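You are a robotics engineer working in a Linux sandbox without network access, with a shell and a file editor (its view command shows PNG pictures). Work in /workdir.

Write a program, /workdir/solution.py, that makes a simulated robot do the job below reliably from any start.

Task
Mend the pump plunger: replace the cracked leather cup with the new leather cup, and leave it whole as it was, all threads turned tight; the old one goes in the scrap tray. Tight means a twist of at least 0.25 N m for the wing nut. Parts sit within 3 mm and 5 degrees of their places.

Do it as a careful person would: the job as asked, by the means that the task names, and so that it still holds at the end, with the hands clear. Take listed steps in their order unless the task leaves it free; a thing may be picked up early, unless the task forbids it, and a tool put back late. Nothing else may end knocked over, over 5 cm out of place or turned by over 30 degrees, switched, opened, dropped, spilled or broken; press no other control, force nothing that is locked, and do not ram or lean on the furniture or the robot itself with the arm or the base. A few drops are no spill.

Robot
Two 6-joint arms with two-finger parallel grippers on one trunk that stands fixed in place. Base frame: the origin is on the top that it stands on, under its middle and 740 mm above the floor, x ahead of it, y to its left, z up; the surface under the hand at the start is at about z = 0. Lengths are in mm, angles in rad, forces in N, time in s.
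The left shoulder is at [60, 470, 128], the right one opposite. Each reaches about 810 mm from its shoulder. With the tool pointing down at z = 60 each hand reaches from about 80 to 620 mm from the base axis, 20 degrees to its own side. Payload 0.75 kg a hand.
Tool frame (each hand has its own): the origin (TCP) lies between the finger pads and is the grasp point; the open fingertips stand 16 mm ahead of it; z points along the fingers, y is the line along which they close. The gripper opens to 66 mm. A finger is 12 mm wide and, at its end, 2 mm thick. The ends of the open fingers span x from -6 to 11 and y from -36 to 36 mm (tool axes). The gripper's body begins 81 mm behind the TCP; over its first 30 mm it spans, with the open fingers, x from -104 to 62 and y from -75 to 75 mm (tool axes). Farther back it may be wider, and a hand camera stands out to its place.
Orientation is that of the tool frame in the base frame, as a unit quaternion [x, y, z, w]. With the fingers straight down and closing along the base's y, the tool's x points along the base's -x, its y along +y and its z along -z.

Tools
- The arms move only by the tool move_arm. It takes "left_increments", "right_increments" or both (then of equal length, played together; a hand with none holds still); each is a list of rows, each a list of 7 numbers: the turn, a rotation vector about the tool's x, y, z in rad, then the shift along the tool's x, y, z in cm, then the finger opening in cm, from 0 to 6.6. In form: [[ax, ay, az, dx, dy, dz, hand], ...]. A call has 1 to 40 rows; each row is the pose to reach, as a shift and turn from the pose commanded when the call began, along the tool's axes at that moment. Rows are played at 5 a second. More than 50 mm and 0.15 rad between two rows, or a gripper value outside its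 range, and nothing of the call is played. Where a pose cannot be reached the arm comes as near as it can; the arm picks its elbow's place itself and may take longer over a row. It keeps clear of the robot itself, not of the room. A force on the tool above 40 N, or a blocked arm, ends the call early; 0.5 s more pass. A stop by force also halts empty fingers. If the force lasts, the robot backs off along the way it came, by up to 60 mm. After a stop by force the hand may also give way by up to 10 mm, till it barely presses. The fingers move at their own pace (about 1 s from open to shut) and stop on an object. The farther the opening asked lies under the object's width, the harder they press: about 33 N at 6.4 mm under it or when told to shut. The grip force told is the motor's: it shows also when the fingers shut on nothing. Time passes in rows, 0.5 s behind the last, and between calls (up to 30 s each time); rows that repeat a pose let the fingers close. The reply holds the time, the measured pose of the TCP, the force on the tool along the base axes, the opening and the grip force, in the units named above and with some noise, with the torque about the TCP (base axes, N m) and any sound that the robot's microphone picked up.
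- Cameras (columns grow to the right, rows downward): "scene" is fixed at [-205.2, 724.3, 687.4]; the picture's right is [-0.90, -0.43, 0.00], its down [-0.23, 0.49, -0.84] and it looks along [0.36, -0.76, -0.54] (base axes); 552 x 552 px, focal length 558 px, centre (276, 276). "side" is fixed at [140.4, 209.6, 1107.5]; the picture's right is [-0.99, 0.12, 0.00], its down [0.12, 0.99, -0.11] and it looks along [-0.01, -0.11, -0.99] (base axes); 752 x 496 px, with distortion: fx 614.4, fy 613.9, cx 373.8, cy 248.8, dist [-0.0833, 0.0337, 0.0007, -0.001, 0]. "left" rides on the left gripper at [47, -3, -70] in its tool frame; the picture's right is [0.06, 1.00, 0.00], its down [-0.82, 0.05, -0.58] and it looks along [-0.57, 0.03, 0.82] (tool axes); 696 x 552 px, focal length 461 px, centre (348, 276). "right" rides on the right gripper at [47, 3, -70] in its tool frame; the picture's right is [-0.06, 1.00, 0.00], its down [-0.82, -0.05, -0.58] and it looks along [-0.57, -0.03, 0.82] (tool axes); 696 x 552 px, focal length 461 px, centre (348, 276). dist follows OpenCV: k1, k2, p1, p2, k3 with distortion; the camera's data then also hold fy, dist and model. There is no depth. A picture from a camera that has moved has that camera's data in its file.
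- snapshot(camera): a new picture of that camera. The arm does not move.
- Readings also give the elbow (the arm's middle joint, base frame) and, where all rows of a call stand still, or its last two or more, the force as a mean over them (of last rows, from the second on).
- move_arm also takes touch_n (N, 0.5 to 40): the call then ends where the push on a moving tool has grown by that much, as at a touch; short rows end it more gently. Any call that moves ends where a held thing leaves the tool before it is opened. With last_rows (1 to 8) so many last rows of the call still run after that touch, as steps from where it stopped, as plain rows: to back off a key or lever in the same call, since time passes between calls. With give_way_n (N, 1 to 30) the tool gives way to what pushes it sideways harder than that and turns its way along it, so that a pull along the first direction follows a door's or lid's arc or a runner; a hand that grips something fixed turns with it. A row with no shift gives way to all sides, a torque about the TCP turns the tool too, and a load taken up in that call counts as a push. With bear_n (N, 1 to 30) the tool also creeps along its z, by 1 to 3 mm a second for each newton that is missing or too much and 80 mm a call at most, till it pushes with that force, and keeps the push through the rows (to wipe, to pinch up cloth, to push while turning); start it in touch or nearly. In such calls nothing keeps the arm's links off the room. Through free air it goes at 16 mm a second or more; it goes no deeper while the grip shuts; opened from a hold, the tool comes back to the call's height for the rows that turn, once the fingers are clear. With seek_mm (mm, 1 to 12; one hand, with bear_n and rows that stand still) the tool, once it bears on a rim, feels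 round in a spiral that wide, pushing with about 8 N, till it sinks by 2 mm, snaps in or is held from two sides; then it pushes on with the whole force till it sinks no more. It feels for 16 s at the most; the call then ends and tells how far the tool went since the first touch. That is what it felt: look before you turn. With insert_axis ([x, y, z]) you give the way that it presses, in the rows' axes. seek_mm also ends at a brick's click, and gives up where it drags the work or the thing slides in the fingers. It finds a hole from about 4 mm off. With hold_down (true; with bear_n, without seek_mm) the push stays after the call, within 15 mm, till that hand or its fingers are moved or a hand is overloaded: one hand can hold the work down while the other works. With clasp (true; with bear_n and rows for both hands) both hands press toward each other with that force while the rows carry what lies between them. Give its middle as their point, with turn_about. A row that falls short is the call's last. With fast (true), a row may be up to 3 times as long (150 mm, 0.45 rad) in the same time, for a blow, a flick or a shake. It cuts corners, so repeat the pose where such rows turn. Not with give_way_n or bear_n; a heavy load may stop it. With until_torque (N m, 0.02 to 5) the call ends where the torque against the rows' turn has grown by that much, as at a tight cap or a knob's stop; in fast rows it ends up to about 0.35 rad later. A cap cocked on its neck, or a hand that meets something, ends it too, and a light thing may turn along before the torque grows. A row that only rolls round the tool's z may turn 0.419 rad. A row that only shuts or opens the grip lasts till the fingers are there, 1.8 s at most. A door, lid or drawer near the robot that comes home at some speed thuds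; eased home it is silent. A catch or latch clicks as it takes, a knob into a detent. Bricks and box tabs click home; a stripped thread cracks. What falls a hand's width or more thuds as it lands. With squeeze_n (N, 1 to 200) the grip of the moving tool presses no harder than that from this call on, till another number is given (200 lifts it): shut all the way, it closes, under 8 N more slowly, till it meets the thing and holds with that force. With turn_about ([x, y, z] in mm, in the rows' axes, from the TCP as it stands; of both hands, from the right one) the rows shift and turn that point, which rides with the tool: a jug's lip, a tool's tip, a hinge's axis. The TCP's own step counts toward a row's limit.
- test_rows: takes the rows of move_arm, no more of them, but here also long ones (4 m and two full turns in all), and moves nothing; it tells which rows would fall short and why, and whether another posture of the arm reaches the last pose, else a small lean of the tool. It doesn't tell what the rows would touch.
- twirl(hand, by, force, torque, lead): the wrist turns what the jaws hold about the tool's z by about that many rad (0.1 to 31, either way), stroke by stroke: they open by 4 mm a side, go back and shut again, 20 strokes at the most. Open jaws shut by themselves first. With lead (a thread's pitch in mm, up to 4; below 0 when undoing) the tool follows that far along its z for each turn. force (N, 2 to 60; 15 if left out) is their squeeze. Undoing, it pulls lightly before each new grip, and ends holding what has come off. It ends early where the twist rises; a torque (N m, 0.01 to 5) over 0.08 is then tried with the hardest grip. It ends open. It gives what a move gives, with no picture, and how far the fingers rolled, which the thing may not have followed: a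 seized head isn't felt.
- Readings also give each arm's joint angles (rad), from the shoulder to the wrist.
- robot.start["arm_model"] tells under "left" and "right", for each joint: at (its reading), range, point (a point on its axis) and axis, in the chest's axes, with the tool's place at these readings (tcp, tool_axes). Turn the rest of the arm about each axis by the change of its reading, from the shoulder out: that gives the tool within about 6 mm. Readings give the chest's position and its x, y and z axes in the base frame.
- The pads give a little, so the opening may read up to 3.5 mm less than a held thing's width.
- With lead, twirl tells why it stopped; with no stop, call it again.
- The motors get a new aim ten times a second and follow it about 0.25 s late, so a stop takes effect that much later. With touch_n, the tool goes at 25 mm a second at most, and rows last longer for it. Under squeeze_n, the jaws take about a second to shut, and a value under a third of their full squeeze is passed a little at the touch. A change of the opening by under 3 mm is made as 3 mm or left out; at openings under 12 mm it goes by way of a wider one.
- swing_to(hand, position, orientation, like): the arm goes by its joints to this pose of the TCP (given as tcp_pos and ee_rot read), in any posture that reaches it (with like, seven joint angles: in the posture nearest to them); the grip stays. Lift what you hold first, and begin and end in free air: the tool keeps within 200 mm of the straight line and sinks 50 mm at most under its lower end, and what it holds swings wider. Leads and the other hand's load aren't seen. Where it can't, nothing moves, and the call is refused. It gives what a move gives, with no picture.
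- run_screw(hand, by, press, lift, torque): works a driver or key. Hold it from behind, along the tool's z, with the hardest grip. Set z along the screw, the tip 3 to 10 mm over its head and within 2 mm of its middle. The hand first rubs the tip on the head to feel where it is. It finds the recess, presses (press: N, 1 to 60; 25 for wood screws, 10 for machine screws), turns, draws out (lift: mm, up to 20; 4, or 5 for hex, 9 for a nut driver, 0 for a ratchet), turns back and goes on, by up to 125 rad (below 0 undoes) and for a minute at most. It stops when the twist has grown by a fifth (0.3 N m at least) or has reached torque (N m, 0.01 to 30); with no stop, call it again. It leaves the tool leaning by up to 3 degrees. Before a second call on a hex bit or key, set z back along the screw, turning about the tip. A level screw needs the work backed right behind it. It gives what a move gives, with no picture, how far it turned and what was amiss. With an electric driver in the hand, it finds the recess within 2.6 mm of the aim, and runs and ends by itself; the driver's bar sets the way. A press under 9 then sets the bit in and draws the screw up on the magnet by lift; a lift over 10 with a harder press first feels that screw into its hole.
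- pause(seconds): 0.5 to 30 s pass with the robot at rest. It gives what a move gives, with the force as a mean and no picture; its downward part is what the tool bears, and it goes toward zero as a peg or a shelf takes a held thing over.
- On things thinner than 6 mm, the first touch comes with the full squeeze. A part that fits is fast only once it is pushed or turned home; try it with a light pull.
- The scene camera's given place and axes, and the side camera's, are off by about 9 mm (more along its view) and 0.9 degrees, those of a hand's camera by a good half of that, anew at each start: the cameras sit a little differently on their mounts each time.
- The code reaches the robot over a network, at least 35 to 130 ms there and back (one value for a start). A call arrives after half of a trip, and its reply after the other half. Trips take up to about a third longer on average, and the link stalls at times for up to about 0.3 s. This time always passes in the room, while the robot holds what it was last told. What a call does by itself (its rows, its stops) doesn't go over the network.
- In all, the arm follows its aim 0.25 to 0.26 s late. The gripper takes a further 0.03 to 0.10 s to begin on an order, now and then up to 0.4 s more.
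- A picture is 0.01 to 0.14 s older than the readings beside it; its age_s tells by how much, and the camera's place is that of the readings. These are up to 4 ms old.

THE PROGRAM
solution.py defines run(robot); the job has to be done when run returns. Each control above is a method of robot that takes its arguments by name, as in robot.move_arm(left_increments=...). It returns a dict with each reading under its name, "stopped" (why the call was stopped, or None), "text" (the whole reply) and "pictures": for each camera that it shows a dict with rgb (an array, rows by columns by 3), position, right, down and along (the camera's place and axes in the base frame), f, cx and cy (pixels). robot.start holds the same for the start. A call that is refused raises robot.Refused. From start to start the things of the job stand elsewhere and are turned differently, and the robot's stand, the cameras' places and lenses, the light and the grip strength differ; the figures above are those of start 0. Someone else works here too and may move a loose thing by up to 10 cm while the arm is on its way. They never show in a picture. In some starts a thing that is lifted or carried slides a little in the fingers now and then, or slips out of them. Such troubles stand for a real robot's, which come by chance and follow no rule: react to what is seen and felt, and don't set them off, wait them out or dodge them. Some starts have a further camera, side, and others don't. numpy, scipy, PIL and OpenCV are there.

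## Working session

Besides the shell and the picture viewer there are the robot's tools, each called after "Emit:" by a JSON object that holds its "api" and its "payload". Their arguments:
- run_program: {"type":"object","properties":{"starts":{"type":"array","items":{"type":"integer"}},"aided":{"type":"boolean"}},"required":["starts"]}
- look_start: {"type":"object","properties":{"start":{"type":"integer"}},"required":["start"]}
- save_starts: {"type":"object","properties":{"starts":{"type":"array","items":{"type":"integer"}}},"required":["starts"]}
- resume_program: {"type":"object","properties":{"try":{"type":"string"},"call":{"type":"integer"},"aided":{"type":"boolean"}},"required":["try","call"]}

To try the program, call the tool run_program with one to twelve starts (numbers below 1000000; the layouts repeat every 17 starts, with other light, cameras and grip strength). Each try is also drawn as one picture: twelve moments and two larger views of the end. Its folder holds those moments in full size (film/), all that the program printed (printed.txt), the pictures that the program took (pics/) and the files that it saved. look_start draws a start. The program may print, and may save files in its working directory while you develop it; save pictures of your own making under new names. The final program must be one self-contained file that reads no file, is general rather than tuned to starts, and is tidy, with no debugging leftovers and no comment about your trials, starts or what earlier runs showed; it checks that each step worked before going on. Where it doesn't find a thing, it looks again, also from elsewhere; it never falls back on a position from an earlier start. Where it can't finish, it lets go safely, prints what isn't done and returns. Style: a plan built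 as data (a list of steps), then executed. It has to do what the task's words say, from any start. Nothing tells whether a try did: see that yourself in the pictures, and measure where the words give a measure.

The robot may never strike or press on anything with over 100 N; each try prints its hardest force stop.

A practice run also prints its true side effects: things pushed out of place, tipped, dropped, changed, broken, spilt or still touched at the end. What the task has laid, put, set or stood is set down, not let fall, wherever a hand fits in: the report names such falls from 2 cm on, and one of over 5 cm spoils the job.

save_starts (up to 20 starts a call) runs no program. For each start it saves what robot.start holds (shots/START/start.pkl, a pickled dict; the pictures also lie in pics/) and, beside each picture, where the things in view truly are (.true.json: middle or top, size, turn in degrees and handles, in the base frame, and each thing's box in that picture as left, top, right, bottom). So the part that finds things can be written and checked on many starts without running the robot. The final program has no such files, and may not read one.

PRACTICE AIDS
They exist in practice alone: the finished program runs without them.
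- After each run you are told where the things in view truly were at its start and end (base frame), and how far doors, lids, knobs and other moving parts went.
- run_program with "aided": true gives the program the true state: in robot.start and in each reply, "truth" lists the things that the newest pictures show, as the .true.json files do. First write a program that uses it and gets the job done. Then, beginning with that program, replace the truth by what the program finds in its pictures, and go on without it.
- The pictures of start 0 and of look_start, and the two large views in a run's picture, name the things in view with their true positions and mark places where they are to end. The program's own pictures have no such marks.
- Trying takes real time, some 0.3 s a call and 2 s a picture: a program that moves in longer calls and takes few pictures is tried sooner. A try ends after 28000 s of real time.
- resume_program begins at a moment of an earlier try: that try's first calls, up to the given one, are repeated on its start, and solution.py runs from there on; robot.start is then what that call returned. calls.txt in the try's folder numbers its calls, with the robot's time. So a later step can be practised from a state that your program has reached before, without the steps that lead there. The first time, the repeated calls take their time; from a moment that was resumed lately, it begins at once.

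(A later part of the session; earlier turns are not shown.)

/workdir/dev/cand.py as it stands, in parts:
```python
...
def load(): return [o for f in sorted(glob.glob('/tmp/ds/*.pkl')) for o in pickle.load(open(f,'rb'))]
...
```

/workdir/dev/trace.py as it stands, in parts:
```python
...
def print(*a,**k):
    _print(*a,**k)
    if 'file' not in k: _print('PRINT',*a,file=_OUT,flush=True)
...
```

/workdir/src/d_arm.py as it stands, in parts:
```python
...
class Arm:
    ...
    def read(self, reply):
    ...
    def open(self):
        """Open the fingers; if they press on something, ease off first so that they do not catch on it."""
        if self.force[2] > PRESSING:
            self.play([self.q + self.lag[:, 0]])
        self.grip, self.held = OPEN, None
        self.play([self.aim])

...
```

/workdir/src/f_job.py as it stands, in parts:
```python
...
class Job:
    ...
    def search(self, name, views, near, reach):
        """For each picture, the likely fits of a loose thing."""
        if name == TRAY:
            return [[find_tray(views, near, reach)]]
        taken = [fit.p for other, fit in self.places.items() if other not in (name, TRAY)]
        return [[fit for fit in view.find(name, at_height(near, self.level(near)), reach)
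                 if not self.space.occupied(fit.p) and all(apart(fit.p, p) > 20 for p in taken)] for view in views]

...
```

```bash
cd /workdir; cat dev/trace.py; cat /tmp/f.py; for s in 1009 1007 1000; do echo == $s; grep -n "" runs/037_start$s/out.txt | awk '/tighten the wing/{f=1} f' | cut -c1-170 | head -90; done
```

```text
_TN={NUT:'wing nut',COLLAR:'spacer collar',PLATE:'follower plate',OLD_CUP:'cracked leather cup',NEW_CUP:'new leather cup',TRAY:'scrap tray'}
_J=[None]; _VIEWS={}
def _f(x):
    if isinstance(x,Fit): return 'Fit(%s yaw %.0f tilt %.1f sh %.2f)'%(x.p.round(1),x.yaw/DEG,np.arccos(np.clip(x.R[2,2],-1,1))/DEG,x.share)
    if isinstance(x,Pose): return 'Pose(%s yaw %.0f lean %.2f)'%(x.p.round(1),x.yaw/DEG,x.lean)
    if isinstance(x,Arm): return x.side[0].upper()
    if isinstance(x,View): return 'view'
    if isinstance(x,(list,tuple)): return '['+', '.join(map(_f,x[:4]))+']'
    if isinstance(x,float): return '%.2f'%x
    return str(x)
def _st(a):
    j=_J[0]; p=a.position
    near=j.vise is not None and apart(p,j.vise.p)<40
    return '%s%s roll %.2f F%s Mz %.2f op %.1f'%('rod+' if near else '',(p-j.vise.p if near else p).round(1),a.roll(a.yaw,p),a.force.round(),a.moment[2],a.opening)
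def _truth(name):
    t=_J[0].robot.truth.get(_TN.get(name))
    return '' if not t else ' TRUE %s z%s yaw %s tilt %s'%(t['centre'][:2],t['foot_top_z'][0],t['yaw'],t['tilt'])
def _wrap(cls,name,after=None):
    f=getattr(cls,name)
    def g(self,*a,**k):
        n0=self.robot.n if hasattr(self,'robot') else _J[0].robot.n
        try: r=f(self,*a,**k)
        except Trouble as e:
            log('#%d-%d'%(n0,_J[0].robot.n),name,_f(a)[:80],'TROUBLE',e); raise
        arm=self if isinstance(self,Arm) else next((x for x in a if isinstance(x,Arm)),None)
        log('#%d-%d'%(n0,_J[0].robot.n),name,_f(a)[:80],'->',_f(r),_st(arm) if arm and cls is not Space else '',after(self,a,r) if after else '')
        return r
    setattr(cls,name,g)
for _n in 'face reach_down grip thread_holds regrip put_on_stud shows_on_rod reach_for_hub recover park'.split(): _wrap(Job,_n)
_acc=Job.accept
def _acc2(self,name,finds,least=0.26):
    r=_acc(self,name,finds,least); al=sorted((f for fs in finds for f in fs),key=lambda f:-f.share)
    log('#%d'%self.robot.n,'spot',name,least,'->',_f(r),_truth(name),'| others',[(int(f.p[0]),int(f.p[1]),round(f.tilt/DEG),round(float(f.share),2)) for f in al if r is None or apart(f.p,r.p)>20][:2]); return r
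Job.accept=_acc2

_wrap(Job,'sight_nut',lambda s,a,r:_truth(NUT))
_wrap(Job,'lift',lambda s,a,r:_f(a[0].hold))
_wrap(Job,'set_down'); _wrap(Job,'able'); _wrap(Job,'scan')
_hover=Job.hover
def _hover2(self,arm,ranked,h):
    r=_hover(self,arm,ranked,h); k=next(i for i,x in enumerate(ranked) if x[0] is r); log('#%d'%arm.robot.n,'hover',_f(r),'rank',k,'gap %.0f'%ranked[k][1]); return r
Job.hover=_hover2
_wrap(Arm,'spin')
_wrap(Arm,'sight_hold',lambda s,a,r:_f(s.hold)+_truth(s.held))
_wrap(Space,'parking')
_cal=Arm.calibrate
def _cal2(self,vise,settled):
    before=self.position; r=_cal(self,vise,settled)
    lens,q,e=self.sightings[-1]; g=e.gaps(lens,self.camera_pose(q,self.errors),e.points@r.R.T+r.p)
    log('#%d'%self.robot.n,'  cal',self.side,'n',len(self.sightings),'pts %d/%d med %.2f'%(len(g),e.sought,np.median(abs(g))),'moved',self.position-before,'' if settled else _f(r),self.errors[:6]/DEG)
    return r
Arm.calibrate=_cal2
_route=Space.route
def _route2(self,arm,goal,*on):
    w=_route(self,arm,goal,*on)
    if w is None: log('#%d'%arm.robot.n,'  route NONE',arm.side,_f(goal)); return w
    g=self.clearances(arm,arm.poses(w,25)).min(1)
    log('#%d'%arm.robot.n,'  route',arm.side,'via',w[1][1].round(),'to',goal.p.round(),'roll %.2f lean %.2f'%(arm.roll(goal.yaw,goal.p),goal.lean),'gaps %.0f..%.0f..%.0f'%(g[0],g.min(),g[-1]),'stretch %.2f'%arm.stretch(goal.p))
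    return w
Space.route=_route2
_perform=perform
def perform(job,step,attempts):
    _J[0]=job; log('=== #%d'%job.robot.n,step[0],'t=%s'%max(a.reply['clock'] for a in job.arms)); return _perform(job,step,attempts)
_print=print
def print(*a,**k):
    _print(*a,**k)
    if 'file' not in k: _print('PRINT',*a,file=_OUT,flush=True)
_run=run
def run(robot):
    robot=Spy(robot)
    try: _run(robot)
    except Exception:
        import traceback; log(traceback.format_exc()); raise
    except KeyboardInterrupt: print('dev cap reached')
    finally: robot.save()
import pickle,sys,numpy as np
rec=pickle.load(open('/workdir/runs/%s/rec.pkl'%sys.argv[1],'rb')); side=sys.argv[2]
for i in range(int(sys.argv[3]),int(sys.argv[4])):
    n,kw,r=rec[i]
    if n!='move_arm': print(i,n); continue
    rows=kw.get(side+'_increments'); t=[x for x in r.get('truth') or [] if sys.argv[5] in x['name']]
    print(i,len(rows),np.round(rows[-1][3:],2),r[side+'_tcp_pos'],r[side+'_ft_force'],r[side+'_opening'],r['stopped'],[(x['centre'],x['tilt']) for x in t])
== 1009
283:=== #342 tighten the wing nut t=542.3
284:#342-342 park [R] -> None [ 225.7 -300.7  329.6] roll -0.00 F[3. 3. 4.] Mz -0.01 op 66.0 
285:#343   route left via [160. 104. 220.] to [163. 105. 212.] roll -0.51 lean 0.00 gaps 15..7..7 stretch 0.78
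286:#345   cal left n 9 pts 198/212 med 0.55 moved [ 0.03  0.07 -0.27]  [-0.27  0.18 -0.4   1.65 -0.2  -2.38]
287:#342-345 sight_nut [L] -> Fit([160.4  95.2 149. ] yaw 45 tilt 0.0 sh 0.92) rod+[  3.1  10.1 211.8] roll -0.51 F[ 2. -7.  3.] Mz -0.02 op 65.8 
288:#346-347 spin [-0.03] -> None rod+[ -1.1  -2.  211.9] roll 0.60 F[-0.  3. -1.] Mz 0.00 op 65.8 
289:#347-348 spin [-0.03] -> None rod+[ -0.6  -2.2 211.9] roll 0.56 F[-0.  1.  0.] Mz 0.01 op 65.8 
290:#348-349 spin [-0.03] -> None rod+[ -0.7  -2.3 211.9] roll 0.53 F[-0.  3. -1.] Mz 0.01 op 65.8 
291:#349-356 reach_down [L, Pose([160.5  95.2 176. ] yaw 135 lean 0.00)] -> None rod+[  0.2  -0.3 176.1] roll 0.53 F[ 0. -1.  2.] Mz 0.01 op 65.8 
292:#356-357 grip [L, wing nut, [47, 57]] -> None rod+[  0.1  -0.1 175.5] roll 0.53 F[ 2. -1.  4.] Mz 0.01 op 53.7 
293:#357-358 spin [-0.04] -> None rod+[  0.1  -0.2 175.5] roll 0.50 F[0. 1. 3.] Mz 0.05 op 53.7 
294:#358-359 spin [-0.04] -> None rod+[  0.   -0.1 175.4] roll 0.47 F[-1.  2.  3.] Mz 0.04 op 53.7 
295:#359-360 spin [-0.04] -> None rod+[  0.1  -0.1 175.4] roll 0.43 F[-0.  1.  3.] Mz 0.06 op 53.7 
296:#360-361 spin [-0.04] -> None rod+[ -0.   -0.1 175.4] roll 0.39 F[-1.  3.  3.] Mz 0.03 op 53.7 
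297:#361-362 spin [-0.04] -> None rod+[ -0.   -0.1 175.4] roll 0.36 F[-1.  1.  1.] Mz 0.09 op 53.7 
298:#362-363 spin [-0.03] -> None rod+[ -0.   -0.1 175.4] roll 0.33 F[0. 1. 1.] Mz 0.16 op 53.7 
299:#363-364 spin [-0.03] -> None rod+[ -0.   -0.1 175.4] roll 0.30 F[ 1. -3.  8.] Mz 0.08 op 53.7 
300:#364-365 spin [-0.03] -> None rod+[ -0.   -0.1 175.4] roll 0.27 F[-1.  2.  0.] Mz 0.18 op 53.7 
301:#365-366 spin [-0.03] -> None rod+[ -0.   -0.2 175.4] roll 0.24 F[-2.  2.  1.] Mz 0.17 op 53.7 
302:#366-367 spin [-0.03] -> None rod+[ -0.   -0.2 175.4] roll 0.22 F[-2.  1.  3.] Mz 0.19 op 53.7 
303:#367-368 spin [-0.02] -> None rod+[ -0.   -0.2 175.4] roll 0.19 F[-1. -1.  5.] Mz 0.13 op 53.7 
304:#368-369 spin [-0.03] -> None rod+[ -0.1  -0.2 175.3] roll 0.16 F[ 0. -2.  5.] Mz 0.18 op 53.7 
305:#369-370 spin [-0.03] -> None rod+[ -0.2  -0.2 175.3] roll 0.13 F[ 0. -4.  8.] Mz 0.08 op 53.7 
306:#370-371 spin [-0.03] -> None rod+[ -0.2  -0.3 175.4] roll 0.10 F[-0. -3.  5.] Mz 0.13 op 53.7 
307:#371-372 spin [-0.03] -> None rod+[ -0.2  -0.3 175.4] roll 0.08 F[-0. -3.  5.] Mz 0.20 op 53.7 
308:#372-373 spin [-0.02] -> None rod+[ -0.2  -0.3 175.4] roll 0.07 F[-0. -1.  3.] Mz 0.32 op 53.7 
309:#373-374 spin [-0.01] -> None rod+[ -0.2  -0.3 175.4] roll 0.06 F[-2.  2.  3.] Mz 0.34 op 53.7 
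310:#374-375 spin [-0.01] -> None rod+[ -0.2  -0.2 175.3] roll 0.04 F[ 0. -2.  6.] Mz 0.22 op 53.7 
311:#375-376 spin [-0.02] -> None rod+[ -0.2  -0.3 175.3] roll -0.00 F[ 0. -3.  8.] Mz 0.07 op 53.7 
312:PRINT Trying to tighten the wing nut: the twist reached only 0.33 N m.
313:#378-378 recover [] -> None  
314:#378-378 park [R] -> None [ 225.7 -300.7  329.6] roll -0.00 F[3. 3. 4.] Mz -0.01 op 66.0 
315:#379   route left via [160.  99. 220.] to [158. 105. 212.] roll -0.01 lean 0.00 gaps 15..7..7 stretch 0.78
316:#381   cal left n 9 pts 206/228 med 0.44 moved [0.03 0.11 0.08]  [-0.3   0.27 -0.5   1.66 -0.21 -2.43]
317:#378-381 sight_nut [L] -> Fit([160.6  95.  148.7] yaw 14 tilt 0.0 sh 0.93) rod+[ -1.8   9.3 212.2] roll -0.02 F[ 2. -6.  3.] Mz 0.00 op 65.7 
318:#382-383 spin [-0.03] -> None rod+[  0.   -0.8 210.3] roll 0.06 F[ 1. -0.  0.] Mz 0.00 op 65.7 
319:#383-384 spin [-0.03] -> None rod+[ -0.   -0.5 210.4] roll 0.03 F[-1.  4. -2.] Mz -0.01 op 65.7 
320:#384-385 spin [-0.03] -> None rod+[ -0.4  -0.5 211.5] roll -0.01 F[-2.  6. -3.] Mz -0.02 op 65.7 
321:#385-389 reach_down [L, Pose([160.5  95.2 176. ] yaw 104 lean 0.00)] -> None rod+[ -0.3  -0.3 175.4] roll -0.01 F[ 1. -3.  2.] Mz -0.03 op 65.7 
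322:#389-390 grip [L, wing nut, [47, 57]] -> None rod+[  0.   -0.1 175.3] roll -0.02 F[ 2. -4.  4.] Mz -0.03 op 53.7 
323:#390-391 spin [-0.04] -> None rod+[  0.   -0.1 175.3] roll -0.02 F[ 2. -5.  3.] Mz 0.27 op 53.7 
324:#391-392 spin [-0.02] -> None rod+[  0.   -0.1 175.3] roll -0.02 F[ 2. -7.  5.] Mz 0.41 op 53.7 
325:#392-393 spin [-0.01] -> None rod+[ -0.   -0.  175.3] roll -0.02 F[ 0. -6.  3.] Mz 0.45 op 53.7 
326:#394 move_arm t=592.5 left hand out of reach, approached as far as the arm can: row 1 (row 1: the arm can't take that pose from this posture; short by 0.0 mm and 0.05
327:PRINT Trying to tighten the wing nut: the left arm fell short of its aim.
328:#394-396 recover [] -> None  
329:#396-396 park [R] -> None [ 225.7 -300.7  329.6] roll -0.00 F[3. 3. 4.] Mz -0.01 op 66.0 
330:#397   route left via [159. 101. 212.] to [158. 105. 212.] roll -0.03 lean 0.00 gaps 7..7..7 stretch 0.78
331:#399   cal left n 9 pts 217/238 med 0.58 moved [-0.02 -0.05 -0.07]  [-0.34  0.27 -0.51  1.65 -0.19 -2.46]
332:#396-399 sight_nut [L] -> Fit([160.5  95.1 148.5] yaw 14 tilt 0.0 sh 0.95) rod+[ -1.5   9.5 205.4] roll -0.04 F[ 1. -7.  3.] Mz 0.00 op 65.7 
333:#400-401 spin [-0.03] -> None rod+[  0.3  -0.2 206.8] roll 0.06 F[-1.  5. -3.] Mz 0.00 op 65.7 
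334:#401-402 spin [-0.03] -> None rod+[  0.7  -0.7 207.9] roll 0.02 F[-2.  6. -2.] Mz -0.01 op 65.7 
335:#402-403 spin [-0.03] -> None rod+[  0.8  -0.9 207.9] roll -0.01 F[-2.  4. -2.] Mz -0.01 op 65.7 
336:#403-406 reach_down [L, Pose([160.5  95.2 176. ] yaw 104 lean 0.00)] -> None rod+[ -0.4  -0.2 176.7] roll -0.02 F[-0. -1.  2.] Mz 0.03 op 65.7 
337:#406-407 grip [L, wing nut, [47, 57]] -> None rod+[ -0.1  -0.  175.9] roll -0.02 F[ 0. -2.  5.] Mz 0.01 op 53.7 
338:#407-408 spin [-0.04] -> None rod+[ -0.1   0.  176. ] roll -0.02 F[-2.  1.  4.] Mz 0.28 op 53.7 
339:#408-409 spin [-0.02] -> None rod+[ -0.1  -0.  176. ] roll -0.02 F[-2. -1.  4.] Mz 0.48 op 53.7 
340:#410 move_arm t=608.2 left hand out of reach, approached as far as the arm can: row 1 (row 1: the arm can't take that pose from this posture; short by 0.0 mm and 0.05
341:PRINT Trying to tighten the wing nut: the left arm fell short of its aim.
342:#410-412 recover [] -> None  
343:#412-412 park [R] -> None [ 225.7 -300.7  329.6] roll -0.00 F[3. 3. 4.] Mz -0.01 op 66.0 
344:#413   route left via [159. 100. 220.] to [158. 105. 212.] roll -0.02 lean 0.00 gaps 15..7..7 stretch 0.78
345:#415   cal left n 9 pts 203/227 med 0.46 moved [-0.16 -0.04 -0.02]  [-0.32  0.32 -0.57  1.62 -0.18 -2.44]
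346:#412-415 sight_nut [L] -> Fit([160.4  94.9 148.5] yaw 14 tilt 0.0 sh 0.95) rod+[ -1.8  10.5 213.6] roll -0.03 F[ 2. -6.  1.] Mz 0.02 op 65.7 
347:#416-417 spin [-0.03] -> None rod+[  0.5  -0.2 215.1] roll 0.05 F[-1.  6. -3.] Mz -0.03 op 65.7 
348:#417-418 spin [-0.03] -> None rod+[  0.9  -0.2 215.2] roll 0.02 F[-0.  1. -0.] Mz 0.00 op 65.7 
349:#418-419 spin [-0.03] -> None rod+[  1.   -0.6 215.1] roll -0.01 F[-1.  6. -3.] Mz 0.02 op 65.7 
350:#419-428 reach_down [L, Pose([160.5  95.2 176. ] yaw 104 lean 0.00)] -> None rod+[ -0.2   1.  176. ] roll -0.02 F[-1.  3. -3.] Mz 0.02 op 65.7 
351:#428-429 grip [L, wing nut, [47, 57]] -> None rod+[ -0.3   0.8 176.3] roll -0.02 F[-0. -1. -0.] Mz 0.04 op 53.6 
352:#429-430 spin [-0.04] -> None rod+[ -0.3   0.8 176.3] roll -0.02 F[-2. -0. -1.] Mz 0.29 op 53.6 
353:#430-431 spin [-0.01] -> None rod+[ -0.3   0.8 176.3] roll -0.02 F[-2. -1.  0.] Mz 0.50 op 53.6 
354:PRINT The wing nut is tightened with 0.50 N m.
355:=== #433 draw the hands back t=629.7
356:#434   route left via [195. 198. 325.] to [230. 300. 325.] roll 0.00 lean 0.00 gaps 29..29..56 stretch 0.77
357:#433-435 park [L] -> None [230.  301.8 326.8] roll -0.00 F[ 3. -3.  4.] Mz 0.00 op 65.6 
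358:#435-435 park [R] -> None [ 225.7 -300.7  329.6] roll -0.00 F[3. 3. 4.] Mz -0.01 op 66.0 
359:PRINT The plunger is mended.
== 1007
300:=== #366 tighten the wing nut t=592.9
301:#366-366 park [L] -> None [225.3 301.7 331.2] roll 0.00 F[ 3. -2.  2.] Mz -0.06 op 66.0 
302:#367   route right via [169. -33. 212.] to [168. -33. 212.] roll -0.51 lean 0.00 gaps 7..7..7 stretch 0.88
303:#369   cal right n 9 pts 160/165 med 0.98 moved [-0.07 -0.08 -0.76]  [-0.07  0.35 -0.3   0.5   2.77  1.61]
304:#366-369 sight_nut [R] -> Fit([175.  -26.2 148.7] yaw 16 tilt 0.0 sh 0.80) rod+[ -5.9  -7.2 211.1] roll -0.51 F[1. 4. 2.] Mz -0.01 op 66.0 
305:#370-371 spin [-0.03] -> None rod+[ -0.7   0.  214.2] roll 0.60 F[-2. -5. -2.] Mz -0.01 op 66.0 
306:#371-372 spin [-0.03] -> None rod+[ -0.6   0.  214.2] roll 0.57 F[-1. -5. -2.] Mz 0.02 op 66.0 
307:#372-373 spin [-0.03] -> None rod+[ -0.5   0.1 214.2] roll 0.53 F[-0. -3. -0.] Mz 0.00 op 66.0 
308:#373-376 reach_down [R, Pose([174.9 -25.9 176. ] yaw -74 lean 0.00)] -> None rod+[  0.1   0.3 176.7] roll 0.53 F[1. 3. 2.] Mz 0.01 op 66.0 
309:#376-377 grip [R, wing nut, [47, 57]] -> None rod+[ -0.3   0.3 176.4] roll 0.53 F[-0.  1.  0.] Mz -0.02 op 53.7 
310:#377-378 spin [-0.04] -> None rod+[ -0.3   0.3 176.4] roll 0.50 F[0. 5. 7.] Mz 0.08 op 53.7 
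311:#378-379 spin [-0.03] -> None rod+[ -0.3   0.3 176.4] roll 0.48 F[1. 1. 2.] Mz 0.23 op 53.7 
312:#379-380 spin [-0.02] -> None rod+[ -0.3   0.3 176.3] roll 0.47 F[2. 1. 0.] Mz 0.33 op 53.7 
313:#380-381 spin [-0.01] -> None rod+[ -0.2   0.3 176.4] roll 0.45 F[1. 2. 2.] Mz 0.24 op 53.7 
314:#381-382 spin [-0.02] -> None rod+[ -0.2   0.3 176.4] roll 0.43 F[0. 2. 2.] Mz 0.23 op 53.7 
315:#382-383 spin [-0.02] -> None rod+[ -0.2   0.4 176.3] roll 0.39 F[1. 3. 5.] Mz 0.06 op 53.7 
316:PRINT Trying to tighten the wing nut: the twist reached only 0.33 N m.
317:#385-385 recover [] -> None  
318:#385-385 park [L] -> None [225.3 301.7 331.2] roll 0.00 F[ 3. -2.  2.] Mz -0.06 op 66.0 
319:#386   route right via [175. -31. 220.] to [176. -36. 212.] roll 0.39 lean 0.00 gaps 15..7..7 stretch 0.88
320:#388   cal right n 9 pts 220/227 med 0.75 moved [-0.07 -0.36  0.33]  [-0.06  0.31 -0.3   0.48  2.72  1.63]
321:#385-388 sight_nut [R] -> Fit([174.7 -26.2 148.9] yaw 8 tilt 0.0 sh 0.93) rod+[  1.5 -10.6 211.5] roll 0.39 F[ 3. 10.  3.] Mz -0.01 op 65.7 
322:#389-390 spin [-0.03] -> None rod+[ -0.4  -0.1 213. ] roll 0.46 F[-1. -6. -3.] Mz -0.02 op 65.7 
323:#390-391 spin [-0.03] -> None rod+[ -0.3   0.  213.1] roll 0.42 F[ 1. -3.  1.] Mz 0.01 op 65.7 
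324:#391-392 spin [-0.03] -> None rod+[ -0.3   0.  213. ] roll 0.39 F[ 1. -1.  0.] Mz -0.01 op 65.7 
325:#392-394 reach_down [R, Pose([174.9 -25.9 176. ] yaw -82 lean 0.00)] -> None rod+[  0.2   0.5 176.9] roll 0.39 F[1. 8. 2.] Mz 0.01 op 65.7 
326:#394-395 grip [R, wing nut, [47, 57]] -> None rod+[ -0.6   0.2 175.4] roll 0.39 F[ 1.  4. -0.] Mz 0.02 op 53.7 
327:#395-396 spin [-0.04] -> None rod+[ -0.6   0.2 175.4] roll 0.39 F[2. 3. 1.] Mz 0.33 op 53.7 
328:#396-397 spin [-0.01] -> None rod+[ -0.6   0.2 175.4] roll 0.39 F[ 2.  2. -0.] Mz 0.46 op 53.7 
329:PRINT The wing nut is tightened with 0.46 N m.
330:=== #399 draw the hands back t=629.0
331:#399-399 park [L] -> None [225.3 301.7 331.2] roll 0.00 F[ 3. -2.  2.] Mz -0.06 op 66.0 
332:#400   route right via [ 202. -163.  325.] to [ 230. -300.  325.] roll 0.00 lean 0.00 gaps 29..29..56 stretch 0.77
333:#399-401 park [R] -> None [ 230.5 -303.5  325.1] roll 0.01 F[3. 2. 2.] Mz 0.01 op 65.7 
334:PRINT The plunger is mended.
== 1000
260:=== #329 tighten the wing nut t=500.1
261:#329-329 park [L] -> None [300.5 470.  325.1] roll 0.00 F[ 0. -0.  0.] Mz -0.01 op 66.1 
262:#330   route right via [188. -52. 212.] to [188. -52. 212.] roll 0.51 lean 0.00 gaps 7..7..7 stretch 0.86
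263:#332   cal right n 9 pts 199/208 med 0.47 moved [-0.15  0.05 -0.18]  [ 0.37 -0.47  0.22 -0.3  -1.06 -0.6 ]
264:#329-332 sight_nut [R] -> Fit([186.1 -41.4 149.1] yaw 173 tilt 0.0 sh 0.93) rod+[  2.5  -8.9 211.9] roll 0.51 F[-2. -7. -2.] Mz 0.00 op 65.8 
265:#333-334 spin [-0.03] -> None rod+[ -1.2   0.5 211.6] roll 0.24 F[-1. -8. -2.] Mz 0.02 op 65.8 
266:#334-335 spin [-0.03] -> None rod+[ -1.    0.4 211.6] roll 0.21 F[-1. -5. -2.] Mz 0.03 op 65.8 
267:#335-336 spin [-0.03] -> None rod+[ -1.2   0.6 211.8] roll 0.17 F[-1. -4. -1.] Mz 0.04 op 65.8 
268:#336-341 reach_down [R, Pose([186.3 -41.8 176. ] yaw -97 lean 0.00)] -> None rod+[  0.2  -0.2 177. ] roll 0.17 F[-1.  1.  3.] Mz 0.00 op 65.8 
269:#341-342 grip [R, wing nut, [47, 57]] -> None rod+[ -0.2   0.1 176.4] roll 0.17 F[-1. -3.  3.] Mz 0.00 op 53.6 
270:#342-343 spin [-0.04] -> None rod+[ -0.3   0.1 176.4] roll 0.16 F[ 2. -0.  5.] Mz 0.29 op 53.6 
271:#343-344 spin [-0.02] -> None rod+[ -0.3   0.1 176.4] roll 0.15 F[-2. -6.  2.] Mz 0.32 op 53.6 
272:#344-345 spin [-0.01] -> None rod+[ -0.2   0.2 176.4] roll 0.15 F[-2. -6.  2.] Mz 0.46 op 53.6 
273:#345-346 spin [-0.01] -> None rod+[ -0.2   0.1 176.3] roll 0.14 F[ 1. -2.  4.] Mz 0.46 op 53.6 
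274:#346-347 spin [-0.01] -> None rod+[ -0.2   0.2 176.4] roll 0.12 F[-1. -2.  5.] Mz 0.38 op 53.6 
275:#347-348 spin [-0.01] -> None rod+[ -0.2   0.2 176.3] roll 0.09 F[ 0. -1.  7.] Mz 0.21 op 53.6 
276:PRINT The wing nut is tightened with 0.43 N m.
277:=== #350 draw the hands back t=520.5
278:#350-350 park [L] -> None [300.5 470.  325.1] roll 0.00 F[ 0. -0.  0.] Mz -0.01 op 66.1 
279:#351   route right via [ 208. -171.  325.] to [ 230. -300.  325.] roll 0.00 lean 0.00 gaps 29..29..56 stretch 0.77
280:#350-352 park [R] -> None [ 230.9 -303.3  326.7] roll 0.01 F[3. 2. 2.] Mz -0.01 op 65.8 
281:PRINT The plunger is mended.
```

```bash
cd /workdir; ls runs/037_start1000 | head -20; for s in 1000 1007 1009; do echo == $s; ls runs/037_start$s/*.txt runs/037_start$s/*.json 2>/dev/null; done; tail -5 runs/037_start1000/calls.txt | cut -c1-300; cat runs/037_start1000/printed.txt
```

```text
calls.txt
film
film.png
out.txt
pics
printed.txt
rec.pkl
solution.py
== 1000
runs/037_start1000/calls.txt
runs/037_start1000/out.txt
runs/037_start1000/printed.txt
== 1007
runs/037_start1007/calls.txt
runs/037_start1007/out.txt
runs/037_start1007/printed.txt
== 1009
runs/037_start1009/calls.txt
runs/037_start1009/out.txt
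runs/037_start1009/printed.txt
348 517.9 s move_arm
349 519.3 s move_arm
350 520.5 s move_arm
351 520.7 s test_rows
352 524.5 s move_arm
The wing nut is tightened with 0.43 N m.
The plunger is mended.
```

```bash
cd /workdir; cat > /tmp/tw.py <<'E'
import pickle,sys,glob,re,numpy as np
for d in sorted(glob.glob('/workdir/runs/%s*'%sys.argv[1])):
    try: L=open(d+'/out.txt').read().split('\n')
    except: continue
    on=False; out=[]; 
    for l in L:
        if l.startswith('==='): on='tighten' in l
        if not on: continue
        m=re.search(r'sight_nut.*yaw (-?\d+)',l)
        if m: out.append('\n    nut%s:'%m.group(1)); grip=False; t=re.search(r'TRUE.*',l); out.append(t.group(0) if t else '')
        m=re.search(r' grip .*roll (\S+) ',l)
        if m: grip=True; r0=float(m.group(1))
        m=re.search(r' spin .*roll (\S+) .*Mz (\S+)',l)
        if m and grip: out.append('%d/%d'%(round((r0-float(m.group(1)))*100),round(float(m.group(2))*100)))
    print(d.split('/')[-1],' '.join(out))
E
python /tmp/tw.py 037
```

```text
037_start1000 
    nut173:  1/29 2/32 2/46 3/46 5/38 8/21
037_start1001 
    nut5:  3/2 7/10 11/5 13/9 17/11 20/15 23/8 26/11 29/11 33/6 36/9 39/14 42/9 44/11 47/22 47/48
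037_start1002 
    nut4:  3/5 6/5 10/6 14/8 18/11 21/7 24/6 28/6 32/9 35/14 38/14 41/9 44/16 45/28 47/30 48/43 48/48
037_start1003 
    nut-3:  0/26 0/44 1/50
037_start1004 
    nut148:  3/5 6/6 10/5 13/6 17/3 21/9 25/5 28/6 31/2 35/6 39/10 42/5 45/7 49/8 52/10 55/10 58/14 61/14 64/14 66/13 69/23 69/36 69/43 70/52
037_start1005 
    nut42:  4/8 7/5 11/7 14/4 18/7 22/8 25/4 28/11 32/10 35/16 37/18 39/23 41/28 43/25 44/26 46/32 46/32 48/36 48/37 50/41 52/33 53/28 53/47
037_start1006 
    nut45:  3/8 7/12 8/28 11/19 13/19 13/42 13/52
037_start1007 
    nut16:  3/8 5/23 6/33 8/24 10/23 14/6 
    nut8:  0/33 0/46
037_start1008 
    nut8:  1/37 2/44 2/42 3/44 4/47 6/49
037_start1009 
    nut45:  3/5 6/4 10/6 14/3 17/9 20/16 23/8 26/18 29/17 31/19 34/13 37/18 40/8 43/13 45/20 46/32 47/34 49/22 53/7 
    nut14:  0/27 0/41 0/45 
    nut14:  0/28 0/48 
    nut14:  0/29 0/50
037_start1010 
    nut14:  0/29 0/41 1/43 2/49
037_start1011 
    nut2:  0/36 1/45 2/43 2/49
```

```bash
cd /workdir; python /tmp/tw.py 0[23] | awk 'length($0)>0' | cut -c1-200 | grep -v '^0.*_start[0-9]* *$' | tail -120; cp solution.py old/solution_dev037.py
```

```text
    nut6: TRUE [255.0, -28.0] z150.0 yaw 6.0 tilt 0 0/36 1/35 2/39 3/46 7/18
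    nut-175: TRUE [184.0, -42.0] z150.0 yaw -175.0 tilt 0 0/32 0/49
    nut14: TRUE [184.0, -28.0] z150.0 yaw 14.0 tilt 0 3/6 7/6 11/4 15/6 18/3 22/9 26/6 29/10 32/11 35/16 38/18 40/22 42/27 43/30 45/32 46/39 46/37 48/47 49/48
    nut49: TRUE [170.0, 184.0] z150.0 yaw 49.0 tilt 0 3/4 7/5 10/11 12/30 14/12 
    nut41: TRUE [170.0, 184.0] z150.0 yaw 41.0 tilt 0 3/11 6/6 10/7 14/9 16/14 20/11 22/19 24/21 26/21 28/23 29/31 30/35 30/45 30/56
    nut-31: TRUE [184.0, -28.0] z150.0 yaw -31.0 tilt 0 3/4 7/7 10/8 14/6 17/6 20/4 24/7 28/9 31/7 35/10 37/10 40/14 42/12 43/43 44/43 44/43 45/51
    nut12:  0/31 0/46 0/52
    nut10:  0/30 1/38 1/49
    nut149:  0/25 1/43 2/42 2/49
    nut-4:  3/7 7/6 10/7 14/10 17/7 21/6 24/8 28/8 31/13 34/13 37/16 39/22 41/26 42/23 44/32 46/36 46/39 46/44 47/54
    nut14:  0/38 1/40 1/50
    nut42:  4/7 7/7 11/7 14/7 18/8 21/15 24/16 27/18 29/20 32/17 37/11 39/17 39/38 39/51
    nut45:  3/4 7/2 11/6 14/4 18/8 21/4 25/5 29/7 32/8 35/8 39/7 42/12 45/14 47/10 49/31 49/42 50/46
    nut12:  0/32 0/41 0/47
    nut128:  2/6 5/10 8/18 11/8 14/12 16/21 17/42 17/52
    nut42:  0/30 1/43 1/52
    nut36: TRUE [184.0, 42.0] z150.0 yaw 36.0 tilt 0 0/43 0/48
    nut-32: TRUE [114.0, 0.0] z0.0 yaw -32.0 tilt 0 0/35 0/44 1/55
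    nut169: TRUE [160.0, 100.0] z150.0 yaw 169.0 tilt 0 3/7 3/36 3/45 4/46
    nut13: TRUE [184.0, -28.0] z150.0 yaw 13.0 tilt 0 0/31 0/46 1/45 1/46 2/50
    nut-45: TRUE [255.0, -99.0] z150.0 yaw -45.0 tilt 0 0/31 0/43 1/47
    nut-37: TRUE [184.0, -42.0] z150.0 yaw -37.0 tilt 0 0/32 0/43 1/54
    nut173:  1/29 2/32 2/46 3/46 5/38 8/21
    nut5:  3/2 7/10 11/5 13/9 17/11 20/15 23/8 26/11 29/11 33/6 36/9 39/14 42/9 44/11 47/22 47/48
    nut4:  3/5 6/5 10/6 14/8 18/11 21/7 24/6 28/6 32/9 35/14 38/14 41/9 44/16 45/28 47/30 48/43 48/48
    nut-3:  0/26 0/44 1/50
    nut148:  3/5 6/6 10/5 13/6 17/3 21/9 25/5 28/6 31/2 35/6 39/10 42/5 45/7 49/8 52/10 55/10 58/14 61/14 64/14 66/13 69/23 69/36 69/43 70/52
    nut42:  4/8 7/5 11/7 14/4 18/7 22/8 25/4 28/11 32/10 35/16 37/18 39/23 41/28 43/25 44/26 46/32 46/32 48/36 48/37 50/41 52/33 53/28 53/47
    nut45:  3/8 7/12 8/28 11/19 13/19 13/42 13/52
    nut16:  3/8 5/23 6/33 8/24 10/23 14/6 
    nut8:  0/33 0/46
    nut8:  1/37 2/44 2/42 3/44 4/47 6/49
    nut45:  3/5 6/4 10/6 14/3 17/9 20/16 23/8 26/18 29/17 31/19 34/13 37/18 40/8 43/13 45/20 46/32 47/34 49/22 53/7 
    nut14:  0/27 0/41 0/45 
    nut14:  0/28 0/48 
    nut14:  0/29 0/50
    nut14:  0/29 0/41 1/43 2/49
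    nut2:  0/36 1/45 2/43 2/49
```

```bash
cd /workdir; cat > dev/exp_tw.py <<'E'
import numpy as np
SIDE='right'; SEQ=[0.012]*10+[-0.012]*30
def run(robot):
    r=robot.start; q0=r[SIDE+'_joint angles'][6]
    out=[]
    for a in SEQ:
        r=robot.move_arm(**{SIDE+'_increments':[[0,0,a,0,0,0,0]]})
        t=[x for x in r.get('truth') or [] if 'wing nut' in x['name']]
        out.append('%s%.0f/%.0f%s'%('+' if a>0 else '-',(r[SIDE+'_joint angles'][6]-q0)*1000,r[SIDE+'_moment'][2]*100,r.get('sound') or ''))
        if abs(r[SIDE+'_moment'][2])>0.8: break
    print(' '.join(out)); print(r['text'])
E
cp dev/exp_tw.py solution.py
```

```text
(no output)
```

Emit:
{"api": "resume_program", "payload": {"try": "037_start1000", "call": 348, "aided": true}}

```text
start 1000: the program ran to its end; ended at 550 s after 40 calls; force stops 0; side effects: pl nut is still touched; picture: runs/038_start1000/film.png
truly, at the start (base frame, mm): new leather cup middle [337.0, 23.0, 9.0], turned 149.0 degrees; follower plate middle [184.0, -42.0, 130.0], turned 45.0 degrees; spacer collar middle [184.0, -42.0, 144.0], turned 45.0 degrees; wing nut middle [184.0, -42.0, 163.0], turned 45.0 degrees; cracked leather cup middle [184.0, -42.0, 113.0], turned 45.0 degrees; scrap top [106.0, -244.0, 4.0], turned 85.0 degrees; leaflet middle [205.0, 251.0, 133.0], turned 31.0 degrees; scrap tray middle [106.0, -244.0, 14.0], turned 85.0 degrees
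truly, at the end (base frame, mm): new leather cup middle [184.0, -42.0, 113.0], turned 162.0 degrees; follower plate middle [184.0, -43.0, 130.0], turned 51.0 degrees; spacer collar middle [184.0, -42.0, 144.0], turned 51.0 degrees; wing nut middle [184.0, -42.0, 163.0], turned -177.0 degrees; cracked leather cup middle [106.0, -243.0, 13.0], turned 9.0 degrees; scrap top [106.0, -244.0, 4.0], turned 85.0 degrees; scrap tray middle [106.0, -244.0, 14.0], turned 85.0 degrees; leaflet middle [205.0, 251.0, 133.0], turned 31.0 degrees; pipe paste tin middle [-71.0, 71.0, 25.0], turned 65.0 degrees; pump grease tin middle [-184.0, -99.0, 35.0], turned 65.0 degrees
+19/13 +33/19 +37/15 +47/26 +49/33 +51/42 +58/48 +66/50 +80/48 +92/55 -94/38 -94/31 -96/15 -96/12 -94/1 -94/-12 -94/-25 -92/-28 -49/-1 -42/-13 -42/-18 -40/-30 -38/-37 -28/-38 -9/-34 --9/-30 --26/-23 --37/-21 --63/-19 --84/-6 --89/-12 --101/-10 --117/-5 --117/-17 --140/-7 --143/-8 --164/-8 --176/-9 --190/-6 --203/-6
clock: 550.2
left_tcp_pos: [300.7, 469.9, 324.7]
left_ee_rot: [-0.001, 1.0, 0.001, -0.007]
left_ft_force: [0.2, 0.3, -0.1]
left_moment: [0.01, 0.02, 0.01]
left_opening: 66.1
left_grasp_force: 0.0
left_joint angles: [0.002, -0.332, 0.0, 1.585, -0.002, 1.902, 0.003]
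left_elbow: [19.3, 469.9, 430.9]
right_tcp_pos: [185.1, -44.9, 175.5]
right_ee_rot: [-0.702, 0.712, -0.003, -0.013]
right_ft_force: [-0.2, -2.5, 4.0]
right_moment: [0.12, -0.17, -0.06]
right_opening: 53.6
right_grasp_force: 27.2
right_joint angles: [1.281, 0.312, 0.0, 1.325, 0.007, 1.531, -0.278]
right_elbow: [102.8, -327.0, 395.1]
right joints allow a turn about the tool's z of: [3.316, -2.618]
chest position: [-0.1, 0.1, 128.0]
chest axes: [[1.0, 0.0, 0.0], [0.0, 1.0, 0.0], [0.0, 0.0, 1.0]]
```

```bash
cd /workdir; cat > dev/exp_tw.py <<'E'
import numpy as np
SIDE='right'; SEQ=[0.04,0.017,0.014]+[0.012]*13+[-0.012]*26
def run(robot):
    r=robot.start; q0=r[SIDE+'_joint angles'][6]
    out=[]
    for a in SEQ:
        r=robot.move_arm(**{SIDE+'_increments':[[0,0,a,0,0,0,0]]})
        t={x['name']:x for x in r.get('truth') or []}
        ys=' '.join('%s'%t[n]['yaw'] if n in t else '-' for n in ('wing nut','spacer collar','follower plate','new leather cup'))
        print('%s q %.0f M %.0f op %.1f g %.0f'%('+' if a>0 else '-',(r[SIDE+'_joint angles'][6]-q0)*1000,r[SIDE+'_moment'][2]*100,r[SIDE+'_opening'],r[SIDE+'_grasp_force']),ys)
        if abs(r[SIDE+'_moment'][2])>0.8: break
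E
cp dev/exp_tw.py solution.py; python - <<'E'
import pickle
rec=pickle.load(open('/workdir/runs/037_start1000/rec.pkl','rb'))
for i in range(340,351):
    n,kw,r=rec[i]; print(i,n,[ [round(x,4) for x in row] for row in kw.get('right_increments',[])][-1:],{k:v for k,v in kw.items() if 'incr' not in k},r.get('right_moment'))
E
sed -n 340,349p runs/037_start1000/calls.txt
```

```text
340 move_arm [[-0.0047, -0.0047, 0.0056, -0.1221, 0.2806, 0.0004, 6.6]] {} [0.08, -0.08, 0.04]
341 move_arm [[0.0015, 0.0184, 0.0015, 0.022, -0.1117, 3.5132, 6.6]] {} [-0.16, 0.01, 0.0]
342 move_arm [[0.0, 0.0, 0.0, 0.0, 0.0, 0.0, 0.0]] {'squeeze_n': 200} [0.06, -0.07, 0.0]
343 move_arm [[0.0, 0.0, 0.04, 0.0, 0.0, 0.0, 0.0]] {} [-0.07, 0.35, 0.29]
344 move_arm [[0.0, 0.0, 0.0173, 0.0, 0.0, 0.0, 0.0]] {} [0.12, -0.07, 0.32]
345 move_arm [[0.0, 0.0, 0.0145, 0.0, 0.0, 0.0, 0.0]] {} [0.13, -0.06, 0.46]
346 move_arm [[0.0, 0.0, 0.012, 0.0, 0.0, 0.0, 0.0]] {} [-0.05, 0.03, 0.46]
347 move_arm [[0.0, 0.0, 0.012, 0.0, 0.0, 0.0, 0.0]] {} [0.03, 0.01, 0.38]
348 move_arm [[0.0, 0.0, 0.012, 0.0, 0.0, 0.0, 0.0]] {} [-0.12, 0.16, 0.21]
349 move_arm [[0.0, 0.0, 0.0, 0.0, 0.0, 0.0, 6.6]] {} [0.14, 0.05, -0.02]
350 move_arm [[-0.0032, -0.0043, -0.0256, -0.0801, 0.0712, -3.9393, 6.6]] {} [0.14, -0.08, -0.04]
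340 509.9 s move_arm
341 511.5 s move_arm
342 513.1 s move_arm
343 513.9 s move_arm
344 514.7 s move_arm
345 515.5 s move_arm
346 516.3 s move_arm
347 517.1 s move_arm
348 517.9 s move_arm
349 519.3 s move_arm
```

Emit:
{"api": "resume_program", "payload": {"try": "037_start1000", "call": 342, "aided": true}}

```text
start 1000: the program ran to its end; ended at 547 s after 42 calls; force stops 0; side effects: pl nut is still touched; picture: runs/039_start1000/film.png
truly, at the start (base frame, mm): new leather cup middle [337.0, 23.0, 9.0], turned 149.0 degrees; follower plate middle [184.0, -42.0, 130.0], turned 45.0 degrees; spacer collar middle [184.0, -42.0, 144.0], turned 45.0 degrees; wing nut middle [184.0, -42.0, 163.0], turned 45.0 degrees; cracked leather cup middle [184.0, -42.0, 113.0], turned 45.0 degrees; scrap top [106.0, -244.0, 4.0], turned 85.0 degrees; leaflet middle [205.0, 251.0, 133.0], turned 31.0 degrees; scrap tray middle [106.0, -244.0, 14.0], turned 85.0 degrees
truly, at the end (base frame, mm): new leather cup middle [184.0, -42.0, 113.0], turned 162.0 degrees; follower plate middle [184.0, -43.0, 130.0], turned 51.0 degrees; spacer collar middle [184.0, -42.0, 144.0], turned 51.0 degrees; wing nut middle [184.0, -42.0, 163.0], turned 179.0 degrees; cracked leather cup middle [106.0, -243.0, 13.0], turned 9.0 degrees; scrap top [106.0, -244.0, 4.0], turned 85.0 degrees; scrap tray middle [106.0, -244.0, 14.0], turned 85.0 degrees; leaflet middle [205.0, 251.0, 133.0], turned 31.0 degrees; pipe paste tin middle [-71.0, 71.0, 25.0], turned 65.0 degrees; pump grease tin middle [-184.0, -99.0, 35.0], turned 65.0 degrees
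+ q 14 M 30 op 53.6 g 27 172.0 51.0 51.0 162.0
+ q 19 M 30 op 53.6 g 27 172.0 51.0 51.0 162.0
+ q 21 M 45 op 53.6 g 27 172.0 51.0 51.0 162.0
+ q 30 M 45 op 53.6 g 27 172.0 51.0 51.0 162.0
+ q 54 M 40 op 53.6 g 26 171.0 51.0 51.0 162.0
+ q 82 M 23 op 53.6 g 27 169.0 51.0 51.0 162.0
+ q 101 M 17 op 53.6 g 27 168.0 51.0 51.0 162.0
+ q 115 M 18 op 53.6 g 27 167.0 51.0 51.0 162.0
+ q 119 M 15 op 53.6 g 27 167.0 51.0 51.0 162.0
+ q 127 M 19 op 53.6 g 27 166.0 51.0 51.0 162.0
+ q 133 M 39 op 53.6 g 27 166.0 51.0 51.0 162.0
+ q 133 M 41 op 53.6 g 28 166.0 51.0 51.0 162.0
+ q 141 M 45 op 53.6 g 27 166.0 51.0 51.0 162.0
+ q 148 M 49 op 53.6 g 27 166.0 51.0 51.0 162.0
+ q 160 M 48 op 53.6 g 26 166.0 51.0 51.0 162.0
+ q 173 M 51 op 53.6 g 27 166.0 51.0 51.0 162.0
- q 174 M 36 op 53.6 g 27 166.0 51.0 51.0 162.0
- q 176 M 30 op 53.6 g 27 165.0 51.0 51.0 162.0
- q 176 M 17 op 53.6 g 27 165.0 51.0 51.0 162.0
- q 176 M 8 op 53.6 g 27 165.0 51.0 51.0 162.0
- q 176 M 3 op 53.6 g 26 165.0 51.0 51.0 162.0
- q 176 M -12 op 53.6 g 27 165.0 51.0 51.0 162.0
- q 174 M -25 op 53.6 g 27 166.0 51.0 51.0 162.0
- q 174 M -29 op 53.6 g 27 166.0 51.0 51.0 162.0
- q 131 M -8 op 53.6 g 27 168.0 51.0 51.0 162.0
- q 126 M -10 op 53.6 g 27 168.0 51.0 51.0 162.0
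- q 124 M -22 op 53.6 g 27 168.0 51.0 51.0 162.0
- q 124 M -30 op 53.6 g 27 168.0 51.0 51.0 162.0
- q 120 M -42 op 53.6 g 27 169.0 51.0 51.0 162.0
- q 108 M -37 op 53.6 g 27 169.0 51.0 51.0 162.0
- q 96 M -35 op 53.6 g 27 170.0 51.0 51.0 162.0
- q 75 M -29 op 53.6 g 27 171.0 51.0 51.0 162.0
- q 59 M -25 op 53.6 g 27 172.0 51.0 51.0 162.0
- q 35 M -17 op 53.6 g 27 173.0 51.0 51.0 162.0
- q 19 M -16 op 53.6 g 27 174.0 51.0 51.0 162.0
- q -2 M -7 op 53.6 g 26 176.0 51.0 51.0 162.0
- q -7 M -9 op 53.6 g 27 176.0 51.0 51.0 162.0
- q -21 M -6 op 53.6 g 27 177.0 51.0 51.0 162.0
- q -35 M -9 op 53.6 g 27 178.0 51.0 51.0 162.0
- q -37 M -16 op 53.6 g 27 178.0 51.0 51.0 162.0
- q -58 M -9 op 53.6 g 27 179.0 51.0 51.0 162.0
- q -61 M -9 op 53.6 g 27 179.0 51.0 51.0 162.0
```

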